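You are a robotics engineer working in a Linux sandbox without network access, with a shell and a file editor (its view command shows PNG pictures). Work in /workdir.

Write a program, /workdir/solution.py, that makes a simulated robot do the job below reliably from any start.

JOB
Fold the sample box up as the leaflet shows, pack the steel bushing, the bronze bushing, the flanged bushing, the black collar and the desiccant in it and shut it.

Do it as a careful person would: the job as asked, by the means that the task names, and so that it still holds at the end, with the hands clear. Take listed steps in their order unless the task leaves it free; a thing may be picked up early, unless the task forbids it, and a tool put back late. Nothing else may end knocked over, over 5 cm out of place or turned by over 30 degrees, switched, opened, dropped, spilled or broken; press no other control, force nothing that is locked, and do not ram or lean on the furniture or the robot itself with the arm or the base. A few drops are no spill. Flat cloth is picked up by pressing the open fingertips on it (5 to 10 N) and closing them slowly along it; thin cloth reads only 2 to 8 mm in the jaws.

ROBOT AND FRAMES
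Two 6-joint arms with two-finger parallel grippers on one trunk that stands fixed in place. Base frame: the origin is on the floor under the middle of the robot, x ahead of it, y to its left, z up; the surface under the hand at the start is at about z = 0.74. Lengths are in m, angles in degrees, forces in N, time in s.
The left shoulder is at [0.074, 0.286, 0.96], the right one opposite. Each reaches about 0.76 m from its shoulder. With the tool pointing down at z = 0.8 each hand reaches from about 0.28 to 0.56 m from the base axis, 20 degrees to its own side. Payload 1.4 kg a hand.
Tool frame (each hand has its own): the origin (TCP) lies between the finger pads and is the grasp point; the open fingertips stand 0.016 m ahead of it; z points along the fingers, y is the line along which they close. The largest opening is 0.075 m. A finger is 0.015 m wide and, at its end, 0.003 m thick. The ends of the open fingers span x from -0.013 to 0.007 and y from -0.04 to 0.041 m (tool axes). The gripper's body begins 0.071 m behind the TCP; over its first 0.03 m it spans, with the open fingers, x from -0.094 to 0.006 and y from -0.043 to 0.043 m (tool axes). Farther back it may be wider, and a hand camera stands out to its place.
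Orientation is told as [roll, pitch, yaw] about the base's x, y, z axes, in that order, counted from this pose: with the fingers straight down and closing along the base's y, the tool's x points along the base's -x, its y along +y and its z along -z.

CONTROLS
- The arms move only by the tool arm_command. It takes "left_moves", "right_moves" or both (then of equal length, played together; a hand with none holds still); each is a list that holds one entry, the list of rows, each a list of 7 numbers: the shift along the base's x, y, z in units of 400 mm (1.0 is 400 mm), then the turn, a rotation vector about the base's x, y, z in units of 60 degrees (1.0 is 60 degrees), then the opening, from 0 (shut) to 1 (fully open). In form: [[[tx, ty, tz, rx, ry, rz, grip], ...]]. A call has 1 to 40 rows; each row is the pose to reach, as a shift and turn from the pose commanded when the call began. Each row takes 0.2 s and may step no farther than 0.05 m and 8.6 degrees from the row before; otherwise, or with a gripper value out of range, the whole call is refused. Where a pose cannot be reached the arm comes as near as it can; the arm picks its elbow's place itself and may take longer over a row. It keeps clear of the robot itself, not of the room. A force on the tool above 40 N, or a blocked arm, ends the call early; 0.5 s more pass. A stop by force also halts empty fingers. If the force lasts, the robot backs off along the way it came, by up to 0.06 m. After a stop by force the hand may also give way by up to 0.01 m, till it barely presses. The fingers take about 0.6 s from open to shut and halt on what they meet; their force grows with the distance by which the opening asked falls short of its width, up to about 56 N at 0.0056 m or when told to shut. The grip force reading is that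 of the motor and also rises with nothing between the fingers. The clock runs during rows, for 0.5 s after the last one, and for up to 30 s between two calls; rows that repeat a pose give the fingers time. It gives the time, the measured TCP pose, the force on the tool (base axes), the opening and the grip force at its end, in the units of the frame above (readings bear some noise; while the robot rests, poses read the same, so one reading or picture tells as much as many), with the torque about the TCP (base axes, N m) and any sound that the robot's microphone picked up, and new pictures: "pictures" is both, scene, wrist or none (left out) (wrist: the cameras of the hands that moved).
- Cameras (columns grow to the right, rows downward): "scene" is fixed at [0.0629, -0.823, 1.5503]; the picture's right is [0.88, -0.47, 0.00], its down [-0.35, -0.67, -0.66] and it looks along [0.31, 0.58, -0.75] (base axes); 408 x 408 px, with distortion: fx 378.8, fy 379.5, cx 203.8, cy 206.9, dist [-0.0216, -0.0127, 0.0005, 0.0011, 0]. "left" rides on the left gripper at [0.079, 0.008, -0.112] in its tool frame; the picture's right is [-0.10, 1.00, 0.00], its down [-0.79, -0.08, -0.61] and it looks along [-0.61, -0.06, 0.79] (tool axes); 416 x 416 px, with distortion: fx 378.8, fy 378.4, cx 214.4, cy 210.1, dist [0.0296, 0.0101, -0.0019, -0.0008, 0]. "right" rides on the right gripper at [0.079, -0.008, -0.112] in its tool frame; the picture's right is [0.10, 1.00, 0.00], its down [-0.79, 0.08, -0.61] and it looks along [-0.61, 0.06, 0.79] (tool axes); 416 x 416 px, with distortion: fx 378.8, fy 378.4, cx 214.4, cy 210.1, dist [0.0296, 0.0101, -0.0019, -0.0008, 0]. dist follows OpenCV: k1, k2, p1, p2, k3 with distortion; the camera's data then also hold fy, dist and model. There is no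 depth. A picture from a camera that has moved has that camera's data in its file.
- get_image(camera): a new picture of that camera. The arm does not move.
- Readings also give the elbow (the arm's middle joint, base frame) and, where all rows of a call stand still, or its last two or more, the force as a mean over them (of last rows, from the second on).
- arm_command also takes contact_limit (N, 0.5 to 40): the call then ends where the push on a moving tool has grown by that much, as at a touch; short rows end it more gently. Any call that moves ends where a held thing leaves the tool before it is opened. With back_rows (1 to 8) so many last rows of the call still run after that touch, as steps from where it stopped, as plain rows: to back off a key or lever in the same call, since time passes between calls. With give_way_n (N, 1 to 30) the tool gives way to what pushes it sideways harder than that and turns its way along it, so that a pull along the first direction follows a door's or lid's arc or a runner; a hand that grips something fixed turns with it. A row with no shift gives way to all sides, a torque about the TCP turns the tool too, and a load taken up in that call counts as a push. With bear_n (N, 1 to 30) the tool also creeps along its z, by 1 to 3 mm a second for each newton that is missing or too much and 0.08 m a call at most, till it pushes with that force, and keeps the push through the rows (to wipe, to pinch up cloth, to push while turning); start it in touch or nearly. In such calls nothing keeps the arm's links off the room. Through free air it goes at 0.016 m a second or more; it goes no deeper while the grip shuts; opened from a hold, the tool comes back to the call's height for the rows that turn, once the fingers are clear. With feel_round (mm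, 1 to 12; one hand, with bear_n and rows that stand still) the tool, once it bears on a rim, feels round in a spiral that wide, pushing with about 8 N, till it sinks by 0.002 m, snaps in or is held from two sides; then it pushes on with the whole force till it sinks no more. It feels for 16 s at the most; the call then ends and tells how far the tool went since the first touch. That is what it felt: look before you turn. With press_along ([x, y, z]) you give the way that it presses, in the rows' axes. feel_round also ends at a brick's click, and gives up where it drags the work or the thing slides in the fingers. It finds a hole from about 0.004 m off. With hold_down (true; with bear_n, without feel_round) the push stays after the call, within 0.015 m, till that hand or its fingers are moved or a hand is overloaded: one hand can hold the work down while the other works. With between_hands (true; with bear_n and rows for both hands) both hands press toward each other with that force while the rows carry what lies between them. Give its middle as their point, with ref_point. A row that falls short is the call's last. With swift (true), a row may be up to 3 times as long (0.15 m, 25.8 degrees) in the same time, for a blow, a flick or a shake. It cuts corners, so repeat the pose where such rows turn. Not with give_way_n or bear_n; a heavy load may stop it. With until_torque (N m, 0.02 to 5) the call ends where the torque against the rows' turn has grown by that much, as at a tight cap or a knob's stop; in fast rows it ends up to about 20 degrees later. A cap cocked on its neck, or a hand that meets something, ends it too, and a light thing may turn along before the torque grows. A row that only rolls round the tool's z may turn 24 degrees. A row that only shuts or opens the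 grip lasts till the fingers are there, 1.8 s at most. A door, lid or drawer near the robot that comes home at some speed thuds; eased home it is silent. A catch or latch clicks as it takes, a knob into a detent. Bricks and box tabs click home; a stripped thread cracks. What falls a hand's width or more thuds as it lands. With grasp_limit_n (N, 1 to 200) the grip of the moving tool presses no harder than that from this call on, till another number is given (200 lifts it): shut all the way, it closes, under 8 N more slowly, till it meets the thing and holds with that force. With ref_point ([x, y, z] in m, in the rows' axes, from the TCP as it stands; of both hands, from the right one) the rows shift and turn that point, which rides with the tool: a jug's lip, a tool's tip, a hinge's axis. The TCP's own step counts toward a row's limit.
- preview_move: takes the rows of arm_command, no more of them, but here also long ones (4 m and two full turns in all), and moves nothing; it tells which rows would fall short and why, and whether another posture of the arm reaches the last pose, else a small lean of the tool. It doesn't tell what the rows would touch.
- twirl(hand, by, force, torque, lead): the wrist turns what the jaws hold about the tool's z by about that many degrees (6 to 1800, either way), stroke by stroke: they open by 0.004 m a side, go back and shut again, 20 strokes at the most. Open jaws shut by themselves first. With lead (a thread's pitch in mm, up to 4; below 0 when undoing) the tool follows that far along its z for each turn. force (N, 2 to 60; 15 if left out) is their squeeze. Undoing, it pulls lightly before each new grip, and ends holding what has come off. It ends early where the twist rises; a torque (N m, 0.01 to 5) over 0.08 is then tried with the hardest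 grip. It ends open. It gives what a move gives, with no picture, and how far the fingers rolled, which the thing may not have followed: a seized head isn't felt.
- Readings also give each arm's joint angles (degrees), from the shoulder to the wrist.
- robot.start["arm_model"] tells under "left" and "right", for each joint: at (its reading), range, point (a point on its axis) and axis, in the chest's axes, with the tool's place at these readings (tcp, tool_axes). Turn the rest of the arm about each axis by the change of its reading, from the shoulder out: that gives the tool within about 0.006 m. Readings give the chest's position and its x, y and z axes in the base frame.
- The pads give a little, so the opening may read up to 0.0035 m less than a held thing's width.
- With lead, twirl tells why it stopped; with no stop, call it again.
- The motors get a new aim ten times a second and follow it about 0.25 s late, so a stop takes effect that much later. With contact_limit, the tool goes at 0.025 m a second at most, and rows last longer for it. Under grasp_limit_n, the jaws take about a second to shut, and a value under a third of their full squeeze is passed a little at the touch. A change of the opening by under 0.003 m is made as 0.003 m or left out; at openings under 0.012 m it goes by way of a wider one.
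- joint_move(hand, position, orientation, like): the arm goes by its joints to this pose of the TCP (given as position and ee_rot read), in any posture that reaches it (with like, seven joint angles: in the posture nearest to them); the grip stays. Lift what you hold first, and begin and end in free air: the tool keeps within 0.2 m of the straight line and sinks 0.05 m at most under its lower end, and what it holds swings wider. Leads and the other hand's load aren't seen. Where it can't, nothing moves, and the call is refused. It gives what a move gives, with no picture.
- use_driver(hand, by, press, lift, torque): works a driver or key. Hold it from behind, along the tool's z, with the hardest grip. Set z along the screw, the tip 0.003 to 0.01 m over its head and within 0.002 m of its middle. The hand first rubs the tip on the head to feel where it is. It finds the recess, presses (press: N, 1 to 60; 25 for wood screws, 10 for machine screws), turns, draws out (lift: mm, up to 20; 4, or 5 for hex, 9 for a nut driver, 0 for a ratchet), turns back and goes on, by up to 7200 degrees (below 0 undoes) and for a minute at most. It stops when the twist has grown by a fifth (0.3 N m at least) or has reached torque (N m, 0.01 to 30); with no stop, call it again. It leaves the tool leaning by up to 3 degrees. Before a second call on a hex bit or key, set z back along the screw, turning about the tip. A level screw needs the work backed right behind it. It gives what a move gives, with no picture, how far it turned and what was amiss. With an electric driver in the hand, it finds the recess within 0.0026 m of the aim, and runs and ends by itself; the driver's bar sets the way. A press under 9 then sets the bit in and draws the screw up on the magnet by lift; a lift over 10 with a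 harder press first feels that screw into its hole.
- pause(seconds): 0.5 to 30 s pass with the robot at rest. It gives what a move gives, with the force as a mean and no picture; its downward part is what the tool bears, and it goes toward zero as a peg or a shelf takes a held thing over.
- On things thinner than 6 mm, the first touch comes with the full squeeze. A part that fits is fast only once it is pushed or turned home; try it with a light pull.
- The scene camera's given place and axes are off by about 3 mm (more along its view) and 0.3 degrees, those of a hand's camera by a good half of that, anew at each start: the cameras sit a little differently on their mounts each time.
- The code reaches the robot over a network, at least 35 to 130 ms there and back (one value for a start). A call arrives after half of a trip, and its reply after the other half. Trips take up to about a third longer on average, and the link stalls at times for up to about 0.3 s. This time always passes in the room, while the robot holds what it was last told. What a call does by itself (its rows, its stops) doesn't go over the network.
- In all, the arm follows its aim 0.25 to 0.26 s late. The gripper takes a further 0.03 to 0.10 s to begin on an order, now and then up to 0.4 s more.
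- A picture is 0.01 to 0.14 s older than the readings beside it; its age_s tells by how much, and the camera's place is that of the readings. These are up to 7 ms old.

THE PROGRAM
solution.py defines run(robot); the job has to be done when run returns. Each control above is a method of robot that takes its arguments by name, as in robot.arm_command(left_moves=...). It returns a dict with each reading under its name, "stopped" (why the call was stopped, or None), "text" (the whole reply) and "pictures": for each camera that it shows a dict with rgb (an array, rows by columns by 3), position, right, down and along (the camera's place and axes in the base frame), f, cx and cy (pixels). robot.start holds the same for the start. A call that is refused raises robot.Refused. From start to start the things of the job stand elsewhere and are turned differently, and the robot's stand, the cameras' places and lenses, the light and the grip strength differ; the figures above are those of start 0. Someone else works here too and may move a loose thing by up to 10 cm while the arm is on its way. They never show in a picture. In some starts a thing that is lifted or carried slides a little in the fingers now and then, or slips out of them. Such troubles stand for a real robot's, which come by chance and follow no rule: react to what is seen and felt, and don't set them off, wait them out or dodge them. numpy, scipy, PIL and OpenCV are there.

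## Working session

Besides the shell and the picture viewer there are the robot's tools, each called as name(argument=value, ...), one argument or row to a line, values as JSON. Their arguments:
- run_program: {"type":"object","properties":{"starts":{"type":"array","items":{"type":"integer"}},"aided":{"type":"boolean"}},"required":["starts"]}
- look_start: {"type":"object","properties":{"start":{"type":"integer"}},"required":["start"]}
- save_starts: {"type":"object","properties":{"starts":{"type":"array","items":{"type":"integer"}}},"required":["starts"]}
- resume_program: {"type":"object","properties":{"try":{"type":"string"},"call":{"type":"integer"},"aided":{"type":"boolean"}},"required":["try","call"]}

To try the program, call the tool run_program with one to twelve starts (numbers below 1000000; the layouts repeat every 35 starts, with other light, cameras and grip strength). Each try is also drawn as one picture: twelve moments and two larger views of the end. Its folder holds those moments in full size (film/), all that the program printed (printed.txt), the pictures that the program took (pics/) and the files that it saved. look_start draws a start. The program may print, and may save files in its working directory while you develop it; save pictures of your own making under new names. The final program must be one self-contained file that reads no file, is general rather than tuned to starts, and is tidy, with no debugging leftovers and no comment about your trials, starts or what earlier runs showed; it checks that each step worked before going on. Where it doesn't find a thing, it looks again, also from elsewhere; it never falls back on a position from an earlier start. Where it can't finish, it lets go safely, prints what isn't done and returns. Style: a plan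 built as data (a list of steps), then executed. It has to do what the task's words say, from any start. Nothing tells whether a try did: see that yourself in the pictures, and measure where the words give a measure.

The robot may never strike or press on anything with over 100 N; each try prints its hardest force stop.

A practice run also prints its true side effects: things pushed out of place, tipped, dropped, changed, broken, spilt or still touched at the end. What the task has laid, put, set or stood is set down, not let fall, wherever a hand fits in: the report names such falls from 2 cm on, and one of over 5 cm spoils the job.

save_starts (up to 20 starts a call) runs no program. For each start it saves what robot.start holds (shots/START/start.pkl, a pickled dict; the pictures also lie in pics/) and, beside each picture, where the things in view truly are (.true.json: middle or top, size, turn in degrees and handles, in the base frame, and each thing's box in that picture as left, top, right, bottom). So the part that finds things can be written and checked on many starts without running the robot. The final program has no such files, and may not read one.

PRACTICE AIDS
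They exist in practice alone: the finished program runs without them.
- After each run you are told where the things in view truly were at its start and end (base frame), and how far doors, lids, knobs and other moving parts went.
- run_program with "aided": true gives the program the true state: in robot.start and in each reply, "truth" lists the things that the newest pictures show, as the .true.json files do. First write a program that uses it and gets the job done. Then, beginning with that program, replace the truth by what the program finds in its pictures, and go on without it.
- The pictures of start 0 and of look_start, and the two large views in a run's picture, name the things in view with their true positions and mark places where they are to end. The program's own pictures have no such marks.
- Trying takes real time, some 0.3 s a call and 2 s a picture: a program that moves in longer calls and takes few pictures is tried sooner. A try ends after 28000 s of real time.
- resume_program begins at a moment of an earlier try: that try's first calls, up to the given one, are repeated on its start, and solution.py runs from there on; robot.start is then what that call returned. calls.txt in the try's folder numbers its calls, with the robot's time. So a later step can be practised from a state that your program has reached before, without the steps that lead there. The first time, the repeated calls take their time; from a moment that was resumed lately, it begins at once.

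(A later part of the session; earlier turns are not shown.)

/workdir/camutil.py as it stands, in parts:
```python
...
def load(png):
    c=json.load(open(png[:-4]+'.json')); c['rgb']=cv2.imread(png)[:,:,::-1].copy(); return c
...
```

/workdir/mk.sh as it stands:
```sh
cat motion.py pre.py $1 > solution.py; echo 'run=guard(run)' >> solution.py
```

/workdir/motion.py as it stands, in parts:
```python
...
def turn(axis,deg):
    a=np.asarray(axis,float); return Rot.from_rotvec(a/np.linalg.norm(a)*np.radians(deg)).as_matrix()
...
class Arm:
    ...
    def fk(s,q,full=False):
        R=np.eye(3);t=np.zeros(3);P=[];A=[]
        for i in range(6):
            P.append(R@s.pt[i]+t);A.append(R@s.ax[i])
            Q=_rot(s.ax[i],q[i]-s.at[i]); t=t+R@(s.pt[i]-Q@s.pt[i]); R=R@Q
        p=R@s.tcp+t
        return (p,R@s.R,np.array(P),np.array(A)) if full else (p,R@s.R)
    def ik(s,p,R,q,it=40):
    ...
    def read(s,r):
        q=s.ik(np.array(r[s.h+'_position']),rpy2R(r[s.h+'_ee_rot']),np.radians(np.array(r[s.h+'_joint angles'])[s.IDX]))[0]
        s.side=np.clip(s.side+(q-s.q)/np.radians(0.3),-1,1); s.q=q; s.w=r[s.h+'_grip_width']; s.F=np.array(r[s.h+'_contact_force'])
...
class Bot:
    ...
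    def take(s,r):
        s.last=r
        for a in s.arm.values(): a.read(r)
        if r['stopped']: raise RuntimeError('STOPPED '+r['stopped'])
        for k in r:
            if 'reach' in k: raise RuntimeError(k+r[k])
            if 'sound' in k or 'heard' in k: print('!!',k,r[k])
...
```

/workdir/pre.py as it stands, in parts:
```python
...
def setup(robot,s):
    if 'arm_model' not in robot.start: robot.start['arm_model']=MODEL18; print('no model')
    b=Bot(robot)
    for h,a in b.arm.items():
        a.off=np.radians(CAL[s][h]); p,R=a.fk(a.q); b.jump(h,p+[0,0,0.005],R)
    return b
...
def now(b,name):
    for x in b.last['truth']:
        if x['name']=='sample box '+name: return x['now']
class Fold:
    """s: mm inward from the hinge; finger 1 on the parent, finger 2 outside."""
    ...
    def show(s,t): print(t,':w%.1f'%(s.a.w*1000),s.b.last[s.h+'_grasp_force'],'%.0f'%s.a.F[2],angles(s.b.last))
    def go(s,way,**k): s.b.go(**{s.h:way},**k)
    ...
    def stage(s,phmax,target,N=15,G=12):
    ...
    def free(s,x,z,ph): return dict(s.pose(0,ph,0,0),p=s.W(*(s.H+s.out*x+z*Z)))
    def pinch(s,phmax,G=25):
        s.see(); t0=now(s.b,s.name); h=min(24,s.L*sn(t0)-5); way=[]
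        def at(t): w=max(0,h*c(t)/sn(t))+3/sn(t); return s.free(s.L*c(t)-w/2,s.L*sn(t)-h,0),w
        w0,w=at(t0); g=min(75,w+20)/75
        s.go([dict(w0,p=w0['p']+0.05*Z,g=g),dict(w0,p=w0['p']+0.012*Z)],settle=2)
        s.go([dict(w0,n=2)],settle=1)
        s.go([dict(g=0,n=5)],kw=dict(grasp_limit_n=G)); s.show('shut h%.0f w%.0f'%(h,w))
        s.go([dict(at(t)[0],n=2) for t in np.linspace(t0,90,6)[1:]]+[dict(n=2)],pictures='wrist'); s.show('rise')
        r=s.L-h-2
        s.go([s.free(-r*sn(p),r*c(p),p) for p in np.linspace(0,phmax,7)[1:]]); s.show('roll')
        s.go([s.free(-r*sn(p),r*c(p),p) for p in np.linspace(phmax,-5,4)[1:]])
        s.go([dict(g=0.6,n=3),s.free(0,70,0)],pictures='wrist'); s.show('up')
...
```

run_program(
  starts=[18],
  aided=true,
)

```text
start 18: the program ran to its end; ended at 122 s after 68 calls; force stops 0; side effects: none; picture: runs/022_start18/film.png
truly, at the start (base frame, m): sample box middle [0.44, -0.05, 0.741], turned 172.0 degrees; steel bushing middle [0.452, 0.182, 0.75], turned -140.0 degrees; sample box inside top [0.439, -0.052, 0.743], turned 172.0 degrees; bronze bushing middle [0.378, 0.263, 0.75], turned -98.0 degrees; flanged bushing middle [0.555, 0.176, 0.75], turned 108.0 degrees; black collar middle [0.534, 0.37, 0.748], turned 83.0 degrees; desiccant middle [0.618, 0.286, 0.75], turned -32.0 degrees; sample box right side middle [0.321, -0.034, 0.741], turned to 0.0 degrees (shut 90.0, open 0.0); sample box right front ear middle [0.336, 0.073, 0.741], turned to -0.0 degrees (shut 90.0, open 0.0); sample box right back ear middle [0.306, -0.137, 0.741], turned to 0.0 degrees (shut 90.0, open 0.0); sample box inner wall middle [0.461, 0.107, 0.741], turned to 0.0 degrees (shut 90.0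, open 0.0); sample box front wall middle [0.454, 0.054, 0.741], turned to -0.0 degrees (shut 90.0, open 0.0); sample box wall top middle [0.458, 0.081, 0.741], turned to -0.0 degrees (shut 90.0, open 0.0); sample box back wall middle [0.425, -0.154, 0.741], turned to -0.0 degrees (shut 90.0, open 0.0); sample box right lid wing middle [0.302, -0.241, 0.741], turned to 0.0 degrees (shut 90.0, open 0.0); sample box lid middle [0.411, -0.253, 0.741], turned to 0.0 degrees (shut 90.0, open 0.0)
truly, at the end (base frame, m): sample box middle [0.462, -0.06, 0.742], turned 171.0 degrees; steel bushing middle [0.452, 0.182, 0.75], turned -140.0 degrees; sample box inside top [0.462, -0.062, 0.743], turned 171.0 degrees; bronze bushing middle [0.378, 0.263, 0.75], turned -98.0 degrees; flanged bushing middle [0.555, 0.176, 0.75], turned 108.0 degrees; black collar middle [0.534, 0.37, 0.748], turned 83.0 degrees; desiccant middle [0.618, 0.286, 0.75], turned -32.0 degrees; sample box right side middle [0.359, -0.044, 0.764], turned to 69.1 degrees (shut 90.0, open 0.0); sample box right back ear middle [0.342, -0.147, 0.763], turned to 0.1 degrees (shut 90.0, open 0.0); sample box back wall middle [0.446, -0.164, 0.741], turned to -0.0 degrees (shut 90.0, open 0.0); sample box right front ear middle [0.376, 0.062, 0.763], turned to -0.0 degrees (shut 90.0, open 0.0); sample box right lid wing middle [0.32, -0.248, 0.742], turned to 0.1 degrees (shut 90.0, open 0.0); sample box front wall middle [0.479, 0.044, 0.742], turned to 0.4 degrees (shut 90.0, open 0.0); sample box lid middle [0.43, -0.263, 0.741], turned to 0.0 degrees (shut 90.0, open 0.0); sample box wall top middle [0.484, 0.07, 0.742], turned to -0.0 degrees (shut 90.0, open 0.0); sample box inner wall middle [0.488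, 0.096, 0.742], turned to -0.0 degrees (shut 90.0, open 0.0)
truly, parts that move: sample box right side turns from 90 (shut) to 0 (open) degrees: 0 at the start, 0 to 120.6 on the way, 69.1 at the end; sample box right front ear turns from 90 (shut) to 0 (open) degrees: -0 at the start, -0 to -0 on the way, -0 at the end; sample box right back ear turns from 90 (shut) to 0 (open) degrees: 0 at the start, 0 to 0.1 on the way, 0.1 at the end; sample box inner wall turns from 90 (shut) to 0 (open) degrees: 0 at the start, 0 to 0 on the way, -0 at the end; sample box front wall turns from 90 (shut) to 0 (open) degrees: -0 at the start, -0 to 0.4 on the way, 0.4 at the end; sample box wall top turns from 90 (shut) to 0 (open) degrees: -0 at the start, -0 to -0 on the way, -0 at the end; sample box back wall turns from 90 (shut) to 0 (open) degrees: -0 at the start, -0.3 to 0.2 on the way, -0 at the end; sample box right lid wing turns from 90 (shut) to 0 (open) degrees: 0 at the start, 0 to 0.1 on the way, 0.1 at the end
shut 69 d22 :w65.5 14.5 18 |437 -50 -8 0| 
lift 28 w67 :w62.8 6.8 15 |437 -50 -8 0| rs=23.6
end w48 :w45.2 0.1 16 |435 -49 -8 0| rs=6.4
up :w74.9 0.0 1 |436 -50 -8 0| rs=6.4
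shut 69 d22 :w63.6 11.5 19 |433 -49 -8 0| rs=6.5
lift 54 w62 :w53.4 4.1 16 |434 -49 -8 0| rs=46.2
end w53 :w53.0 2.2 16 |434 -49 -8 0| rs=48.4
up :w74.9 0.1 -1 |435 -50 -8 0| rs=19.8
shut h11 w39 :w35.9 7.7 6 |438 -50 -8 0| rs=22.3
rise :w2.3 23.4 2 |444 -54 -8 0| rs=87.5
roll :w2.3 24.4 2 |445 -53 -8 0| rs=111.6
up :w45.2 0.0 -2 |436 -55 -9 0| rs=56.3
shut 69 d35 :w46.4 0.0 15 |436 -55 -9 0| rs=86.4
lift 76 w62 :w27.3 2.7 13 |437 -55 -9 0| rs=110.9
end w27 :w26.9 0.1 16 |437 -55 -9 0| rs=113.7
up :w74.9 0.0 0 |437 -55 -9 0| rs=60.5
shut 69 d37 :w35.9 0.6 15 |436 -54 -9 0| rs=101.3
lift 76 w64 :w24.6 3.6 13 |437 -54 -9 0| rs=112.6
end w23 :w22.2 3.6 16 |437 -54 -9 0| rs=119.6
up :w74.5 0.1 -1 |437 -55 -9 0| rs=66.5
shut 69 d40 :w35.1 4.5 15 |437 -54 -9 0| rs=108.8
lift 78 w65 :w20.7 0.7 14 |440 -54 -9 0| rs=112.4
end w17 :w16.8 4.1 16 |441 -54 -9 0| rs=120.6
up :w74.9 0.1 -0 |443 -56 -9 0| rs=68.8
shut 69 d41 :w41.0 0.4 15 |442 -55 -9 0| rs=103.9
lift 81 w65 :w29.6 3.7 14 |443 -55 -9 0| rs=114.9
end w4 :w3.1 1.2 14 |457 -57 -9 0| rs=119.3
up :w74.9 0.1 1 |462 -60 -9 0| rs=69.1
later :w74.9 0.1 -1 |462 -60 -9 0| rs=69.1
```

```bash
cd /workdir
python3 - <<'EOF'
s=open('pre.py').read()
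s=s.replace("def pinch(s,phmax,G=25):","def pinch(s,phmax,G=25,wait=0,quiet=False):")
s=s.replace("[1:]]); s.show('roll')\n","[1:]])\n        while wait>0: s.b.take(s.b.r.pause(seconds=min(30,wait))); wait-=30\n        s.show('roll')\n")
s=s.replace("; s.show('shut h%.0f w%.0f'%(h,w))","\n        if not quiet: s.show('shut h%.0f w%.0f'%(h,w))").replace("; s.show('rise')","\n        if not quiet: s.show('rise')")
open('pre.py','w').write(s)
EOF
cat > exp2.py <<'EOF'
def run(robot):
    b=setup(robot,18); b.verbose=False
    b.go(left=[dict(p=[0.3,0.35,0.92])],pictures='both')
    f=Fold(b,'right','right side',(-96.5,-40),(-1,0),47.3,(0,-1))
    for ph,t in ((25,0),(25,10),(25,30),(25,120),(34,0),(34,0),(34,60)): print(ph,t); f.pinch(ph,wait=t,quiet=True)
    b.take(robot.pause(seconds=30)); f.show('later')
EOF
sh mk.sh exp2.py; sed -n 28,38p runs/022_start18/calls.txt | tr '\n' ';'; ls runs/022_start18/pics | grep png | tr '\n' ' '; grep -o '"time_s": [0-9.]*' runs/022_start18/pics/0[1-4]*.json
```

```text
28 41.9 s arm_command;29 43.7 s arm_command;30 45.7 s arm_command;31 47.4 s arm_command;32 49.0 s arm_command;33 49.8 s arm_command;34 50.5 s arm_command;35 52.3 s arm_command;36 54.3 s arm_command;37 55.8 s arm_command;38 56.8 s arm_command;000_left.png 000_right.png 000_scene.png 015_right.png 025_right.png 034_right.png 038_right.png 047_right.png 058_right.png 070_right.png 082_right.png 
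```

```bash
cd /workdir && sed -n 10,32p runs/022_start18/calls.txt | tr '\n' ';'; cat runs/022_start18/pics/038_right.json | head -c 600
```

```text
10 15.1 s arm_command;11 16.6 s arm_command;12 17.5 s arm_command;13 20.1 s arm_command;14 21.2 s arm_command;15 22.0 s arm_command;16 22.8 s arm_command;17 24.5 s arm_command;18 26.1 s arm_command;19 28.9 s arm_command;20 29.8 s arm_command;21 32.6 s arm_command;22 33.8 s arm_command;23 34.7 s arm_command;24 35.5 s arm_command;25 36.4 s arm_command;26 37.2 s arm_command;27 38.8 s arm_command;28 41.9 s arm_command;29 43.7 s arm_command;30 45.7 s arm_command;31 47.4 s arm_command;32 49.0 s arm_command;{"position": [0.3383, -0.1509, 0.9367], "right": [-0.998, -0.0282, -0.0553], "down": [-0.0566, 0.7775, 0.6263], "along": [0.0254, 0.6281, -0.7777], "f": 378.8, "cx": 214.4, "cy": 210.1, "fy": 378.4, "dist": [0.0296, 0.0101, -0.0019, -0.0008, 0], "model": "radial", "age_s": 0.02}
```

resume_program(
  try="022_start18",
  call=33,
  aided=true,
)

```text
start 18: the program ran to its end; ended at 413 s after 82 calls; force stops 0; side effects: none; picture: runs/023_start18/film.png
truly, at the start (base frame, m): sample box middle [0.44, -0.05, 0.741], turned 172.0 degrees; steel bushing middle [0.452, 0.182, 0.75], turned -140.0 degrees; sample box inside top [0.439, -0.052, 0.743], turned 172.0 degrees; bronze bushing middle [0.378, 0.263, 0.75], turned -98.0 degrees; flanged bushing middle [0.555, 0.176, 0.75], turned 108.0 degrees; black collar middle [0.534, 0.37, 0.748], turned 83.0 degrees; desiccant middle [0.618, 0.286, 0.75], turned -32.0 degrees; sample box right side middle [0.321, -0.034, 0.741], turned to 0.0 degrees (shut 90.0, open 0.0); sample box right front ear middle [0.336, 0.073, 0.741], turned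 to -0.0 degrees (shut 90.0, open 0.0); sample box right back ear middle [0.306, -0.137, 0.741], turned to 0.0 degrees (shut 90.0, open 0.0); sample box inner wall middle [0.461, 0.107, 0.741], turned to 0.0 degrees (shut 90.0, open 0.0); sample box front wall middle [0.454, 0.054, 0.741], turned to -0.0 degrees (shut 90.0, open 0.0); sample box wall top middle [0.458, 0.081, 0.741], turned to -0.0 degrees (shut 90.0, open 0.0); sample box back wall middle [0.425, -0.154, 0.741], turned to -0.0 degrees (shut 90.0, open 0.0); sample box right lid wing middle [0.302, -0.241, 0.741], turned to 0.0 degrees (shut 90.0, open 0.0); sample box lid middle [0.411, -0.253, 0.741], turned to 0.0 degrees (shut 90.0, open 0.0)
truly, at the end (base frame, m): sample box middle [0.438, -0.08, 0.741], turned 165.0 degrees; steel bushing middle [0.452, 0.182, 0.75], turned -140.0 degrees; sample box inside top [0.438, -0.081, 0.743], turned 165.0 degrees; bronze bushing middle [0.378, 0.263, 0.75], turned -98.0 degrees; flanged bushing middle [0.555, 0.176, 0.75], turned 108.0 degrees; black collar middle [0.534, 0.37, 0.748], turned 83.0 degrees; desiccant middle [0.618, 0.286, 0.75], turned -32.0 degrees; sample box right side middle [0.338, -0.053, 0.764], turned to 72.3 degrees (shut 90.0, open 0.0); sample box right back ear middle [0.311, -0.154, 0.764], turned to 0.1 degrees (shut 90.0, open 0.0); sample box back wall middle [0.411, -0.181, 0.742], turned to 0.0 degrees (shut 90.0, open 0.0); sample box right front ear middle [0.365, 0.051, 0.764], turned to -0.1 degrees (shut 90.0, open 0.0); sample box right lid wing middle [0.278, -0.253, 0.742], turned to 0.1 degrees (shut 90.0, open 0.0); sample box front wall middle [0.465, 0.022, 0.742], turned to 0.5 degrees (shut 90.0,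 open 0.0); sample box lid middle [0.385, -0.278, 0.742], turned to -0.0 degrees (shut 90.0, open 0.0); sample box wall top middle [0.472, 0.048, 0.742], turned to -0.0 degrees (shut 90.0, open 0.0); sample box left side middle [0.554, -0.111, 0.742], turned to 0.8 degrees (shut 90.0, open 0.0)
truly, parts that move: sample box right side turns from 90 (shut) to 0 (open) degrees: 0 at the start, 0 to 122.4 on the way, 72.3 at the end; sample box right front ear turns from 90 (shut) to 0 (open) degrees: -0 at the start, -0.1 to -0 on the way, -0.1 at the end; sample box right back ear turns from 90 (shut) to 0 (open) degrees: 0 at the start, 0 to 0.1 on the way, 0.1 at the end; sample box inner wall turns from 90 (shut) to 0 (open) degrees: 0 at the start, 0 to 0 on the way, -0 at the end; sample box front wall turns from 90 (shut) to 0 (open) degrees: -0 at the start, -0 to 0.9 on the way, 0.5 at the end; sample box wall top turns from 90 (shut) to 0 (open) degrees: -0 at the start, -0 to -0 on the way, -0 at the end; sample box back wall turns from 90 (shut) to 0 (open) degrees: -0 at the start, -1.4 to 0.2 on the way, 0 at the end; sample box right lid wing turns from 90 (shut) to 0 (open) degrees: 0 at the start, 0 to 0.2 on the way, 0.1 at the end
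25 0
roll :w2.3 23.3 2 |450 -55 -9 1| rs=111.1
up :w44.9 0.2 -0 |442 -61 -10 0| rs=59.3
25 10
roll :w2.3 24.1 0 |450 -61 -9 1| rs=112
up :w44.5 0.1 -1 |444 -64 -11 0| rs=65.3
25 30
roll :w2.3 23.5 2 |451 -64 -11 1| rs=113
up :w44.5 0.1 -1 |444 -68 -12 0| rs=66.4
25 120
roll :w2.3 23.1 2 |451 -67 -12 0| rs=114.5
up :w44.5 0.1 -1 |443 -71 -13 0| rs=67.5
34 0
roll :w2.3 24.4 2 |454 -70 -13 0| rs=121.3
up :w44.5 0.0 -2 |441 -75 -13 0| rs=69.2
34 0
roll :w2.3 23.8 1 |454 -74 -13 0| rs=121
up :w45.2 0.0 -1 |439 -79 -14 0| rs=69.8
34 60
roll :w2.3 24.2 1 |447 -77 -14 1| rs=122.4
up :w44.9 0.1 -2 |438 -80 -15 0| rs=72.3
later :w44.9 0.1 -1 |438 -80 -15 0| rs=72.3
```

```bash
cd /workdir
cat > exp2.py <<'EOF'
def run(robot):
    b=setup(robot,18); b.verbose=False
    b.go(right=[dict(p=[0.4,-0.33,0.9])],pictures='both')
    f=Fold(b,'right','lid flap',(0,-281.5),(0,-1),38.5,(-1,0))
    f.show0=f.show; f.show=lambda t: f.show0(t) if t in('up','roll') else 0
    for k in range(4):
        t0=now(b,f.name)
        if t0>22: break
        f.stage(14 if t0<4 else 32,80)
    for ph,t in ((30,10),(42,10),(52,10),(60,10),(66,10)): print(ph,t); f.pinch(ph,wait=t,quiet=True)
EOF
sed -i 's/h=min(24,s.L\*sn(t0)-5)/h=min(s.L*0.45,s.L*sn(t0)-5)/' pre.py; sh mk.sh exp2.py
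```

```text
(no output)
```

run_program(
  starts=[18],
  aided=true,
)

```text
start 18: the program ran to its end; ended at 151 s after 72 calls; force stops 0; side effects: ship box flap is still touched; picture: runs/024_start18/film.png
truly, at the start (base frame, m): sample box middle [0.44, -0.05, 0.741], turned 172.0 degrees; steel bushing middle [0.452, 0.182, 0.75], turned -140.0 degrees; sample box inside top [0.439, -0.052, 0.743], turned 172.0 degrees; bronze bushing middle [0.378, 0.263, 0.75], turned -98.0 degrees; flanged bushing middle [0.555, 0.176, 0.75], turned 108.0 degrees; black collar middle [0.534, 0.37, 0.748], turned 83.0 degrees; desiccant middle [0.618, 0.286, 0.75], turned -32.0 degrees; sample box right side middle [0.321, -0.034, 0.741], turned to 0.0 degrees (shut 90.0, open 0.0); sample box right front ear middle [0.336, 0.073, 0.741], turned to -0.0 degrees (shut 90.0, open 0.0); sample box right back ear middle [0.306, -0.137, 0.741], turned to 0.0 degrees (shut 90.0, open 0.0); sample box inner wall middle [0.461, 0.107, 0.741], turned to 0.0 degrees (shut 90.0, open 0.0); sample box front wall middle [0.454, 0.054, 0.741], turned to -0.0 degrees (shut 90.0, open 0.0); sample box wall top middle [0.458, 0.081, 0.741], turned to -0.0 degrees (shut 90.0, open 0.0); sample box back wall middle [0.425, -0.154, 0.741], turned to -0.0 degrees (shut 90.0, open 0.0); sample box right lid wing middle [0.302, -0.241, 0.741], turned to 0.0 degrees (shut 90.0, open 0.0); sample box lid middle [0.411, -0.253, 0.741], turned to 0.0 degrees (shut 90.0, open 0.0)
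truly, at the end (base frame, m): sample box middle [0.442, -0.04, 0.742], turned 172.0 degrees; steel bushing middle [0.452, 0.182, 0.75], turned -140.0 degrees; bronze bushing middle [0.378, 0.263, 0.75], turned -98.0 degrees; flanged bushing middle [0.555, 0.176, 0.75], turned 108.0 degrees; black collar middle [0.534, 0.37, 0.748], turned 83.0 degrees; desiccant middle [0.618, 0.286, 0.75], turned -32.0 degrees; sample box lid flap middle [0.402, -0.319, 0.762], turned to 89.1 degrees (shut 90.0, open 0.0); sample box lid middle [0.413, -0.243, 0.742], turned to 0.2 degrees (shut 90.0, open 0.0); sample box right lid wing middle [0.304, -0.231, 0.742], turned to 0.2 degrees (shut 90.0, open 0.0); sample box left lid wing middle [0.522, -0.262, 0.742], turned to 0.5 degrees (shut 90.0, open 0.0); sample box back wall middle [0.427, -0.144, 0.742], turned to 0.1 degrees (shut 90.0, open 0.0); sample box right back ear middle [0.309, -0.127, 0.742], turned to 0.2 degrees (shut 90.0, open 0.0); sample box left back ear middle [0.546, -0.161, 0.742], turned to 0.2 degrees (shut 90.0, open 0.0); sample box inner wall middle [0.464, 0.117, 0.742], turned to 0.0 degrees (shut 90.0, open 0.0); sample box right front ear middle [0.338, 0.083, 0.742], turned to 0.0 degrees (shut 90.0, open 0.0); sample box wall top middle [0.461, 0.091, 0.742], turned to 0.0 degrees (shut 90.0, open 0.0)
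truly, parts that move: sample box right side turns from 90 (shut) to 0 (open) degrees: 0 at the start, 0 to 0 on the way, 0 at the end; sample box right front ear turns from 90 (shut) to 0 (open) degrees: -0 at the start, -0 to -0 on the way, 0 at the end; sample box right back ear turns from 90 (shut) to 0 (open) degrees: 0 at the start, 0 to 0.2 on the way, 0.2 at the end; sample box inner wall turns from 90 (shut) to 0 (open) degrees: 0 at the start, 0 to 0 on the way, 0 at the end; sample box front wall turns from 90 (shut) to 0 (open) degrees: -0 at the start, -0 to 0.1 on the way, 0 at the end; sample box wall top turns from 90 (shut) to 0 (open) degrees: -0 at the start, -0 to -0 on the way, 0 at the end; sample box back wall turns from 90 (shut) to 0 (open) degrees: -0 at the start, -0.2 to 0.6 on the way, 0.1 at the end; sample box right lid wing turns from 90 (shut) to 0 (open) degrees: 0 at the start, 0 to 0.2 on the way, 0.2 at the end
up :w74.9 0.1 -2 |439 -51 -8 0| lf=8.5
up :w74.9 0.0 -2 |439 -48 -8 0| lf=27.7
30 10
roll :w2.3 25.3 3 |443 -44 -8 0| lf=118.6
up :w44.9 0.0 -1 |441 -47 -8 0| lf=69.8
42 10
roll :w2.3 24.8 3 |443 -41 -8 0| lf=130.3
up :w44.9 0.1 -2 |441 -46 -8 0| lf=77.4
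52 10
roll :w2.3 30.0 3 |442 -42 -8 0| lf=141
up :w44.5 0.0 -1 |439 -44 -8 0| lf=84.1
60 10
roll :w2.3 24.2 2 |440 -41 -8 0| lf=149.3
up :w44.9 0.1 -0 |438 -43 -7 0| lf=84.4
66 10
ERR UNREACHABLE right [ 403.7 -304.8  747.8] 10
```

```bash
cd /workdir
cat > t2.py <<'EOF'
import pickle,numpy as np,itertools
exec(open('motion.py').read())
st=pickle.load(open('shots/18/start.pkl','rb')); a=Arm(st,'right')
def ok(p,R,q):
    q,e=a.ik(p-R@TIP,R,q,30)
    if e>1e-3: return None
    P=a.fk(q,True)[2]; m=np.degrees(np.minimum(q-a.rng[:,0],a.rng[:,1]-q)).min()
    if m<4 or np.hypot(P[3,0]-.06,P[3,1]+.3)<0.23 or np.degrees(q[2])<12: return None
    return q
def maxroll(o,B,H,out,L,offs,pitches):
    best=(-1,)
    al=np.cross(out,Z)
    for off,cs,pt in itertools.product(offs,(1,-1),pitches):
        cam=al*cs; az=np.arctan2(o[1]+.3,o[0]-.06); q=np.radians([np.degrees(az),30,90,50,90,0]); got=-1
        for ph in range(0,61,5):
            t=np.radians(ph); z=out*np.sin(t)-Z*np.cos(t); R=B@np.array([cam,np.cross(z,cam),z]).T@turn(Y,pt)
            x=(L-30)*max(0,1-ph/20)-20*np.sin(t)
            q=ok(o+B@(H+al*off+out*x+Z*15)/1000,R,q)
            if q is None: break
            if ph==0 and ok(o+B@(H+al*off+out*x+Z*70)/1000,R,q) is None: break
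            got=ph
        best=max(best,(got,-abs(pt),-abs(off)))
    return best
HS={'near':((-96.5,0),(-1,0),47,(-40,0,40)),'far':((96.5,0),(1,0),47,(-40,0,40)),'inner':((0,132),(0,1),50,(0,)),'front':((0,81.6),(0,1),50,(0,)),'nw':((-92,-220),(-1,0),38,(-20,20)),'fw':((92,-220),(1,0),38,(-20,20)),'flap':((0,-281),(0,-1),38,(-40,0,40))}
import sys
for x,yaw in ((0.38,0),(0.40,0),(0.38,-15),(0.40,-15)):
  for y in (-0.3,-0.2,-0.1,0):
    o=np.array([x,y,0.74]);B=turn(Z,yaw)
    print(x,y,yaw,' '.join('%s %s'%(k,'%2d/%2d'%(lambda r:(r[0],-r[1]))(maxroll(o,B,np.array([*H,0.]),np.array([*u,0.]),L,offs,(0,-15,15,-30,30)))) for k,(H,u,L,offs) in HS.items()))
EOF
time python3 t2.py; nproc; which gcc cc
```

```text
0.38 -0.3 0 near 50/15 far 60/30 inner 60/ 0 front 60/ 0 nw 50/30 fw 60/ 0 flap 60/ 0
0.38 -0.2 0 near 55/30 far 60/ 0 inner 60/ 0 front 60/ 0 nw 45/ 0 fw 60/ 0 flap 60/ 0
0.38 -0.1 0 near 55/30 far 60/ 0 inner 60/ 0 front 60/ 0 nw 50/30 fw 60/30 flap 60/ 0
0.38 0 0 near 55/30 far 60/15 inner 60/30 front 60/15 nw 50/30 fw 60/15 flap 60/ 0
0.4 -0.3 0 near 50/30 far 60/15 inner 60/ 0 front 60/ 0 nw 55/30 fw 60/ 0 flap 60/ 0
0.4 -0.2 0 near 50/30 far 60/ 0 inner 60/ 0 front 60/ 0 nw 55/30 fw 60/ 0 flap 60/ 0
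0.4 -0.1 0 near 50/15 far 60/ 0 inner 60/ 0 front 60/ 0 nw 45/ 0 fw 60/15 flap 60/ 0
0.4 0 0 near 50/30 far 60/15 inner 60/30 front 60/15 nw 50/30 fw 60/ 0 flap 60/ 0
0.38 -0.3 -15 near 55/30 far 60/15 inner 60/ 0 front 60/ 0 nw 50/15 fw 60/ 0 flap 60/ 0
0.38 -0.2 -15 near 50/ 0 far 60/ 0 inner 60/ 0 front 60/ 0 nw 55/30 fw 60/30 flap 60/ 0
0.38 -0.1 -15 near 60/30 far 60/ 0 inner 60/ 0 front 60/ 0 nw 55/15 fw 60/30 flap 60/ 0
0.38 0 -15 near 60/30 far 60/ 0 inner 60/30 front 60/15 nw 55/ 0 fw 60/15 flap 60/ 0
0.4 -0.3 -15 near 50/30 far 60/ 0 inner 60/ 0 front 60/ 0 nw 55/30 fw 60/ 0 flap 60/ 0
0.4 -0.2 -15 near 50/15 far 60/ 0 inner 60/ 0 front 60/ 0 nw 50/15 fw 60/30 flap 60/ 0
0.4 -0.1 -15 near 60/30 far 60/ 0 inner 60/15 front 60/ 0 nw 55/15 fw 60/30 flap 60/ 0
0.4 0 -15 near 60/30 far 60/15 inner -1/ 0 front 60/15 nw 55/ 0 fw 60/15 flap 60/ 0
2
real	0m19.080s
user	0m19.060s
sys	0m0.097s
which: no gcc in (/usr/local/sbin:/usr/local/bin:/usr/sbin:/usr/bin:/sbin:/bin)
which: no cc in (/usr/local/sbin:/usr/local/bin:/usr/sbin:/usr/bin:/sbin:/bin)
```

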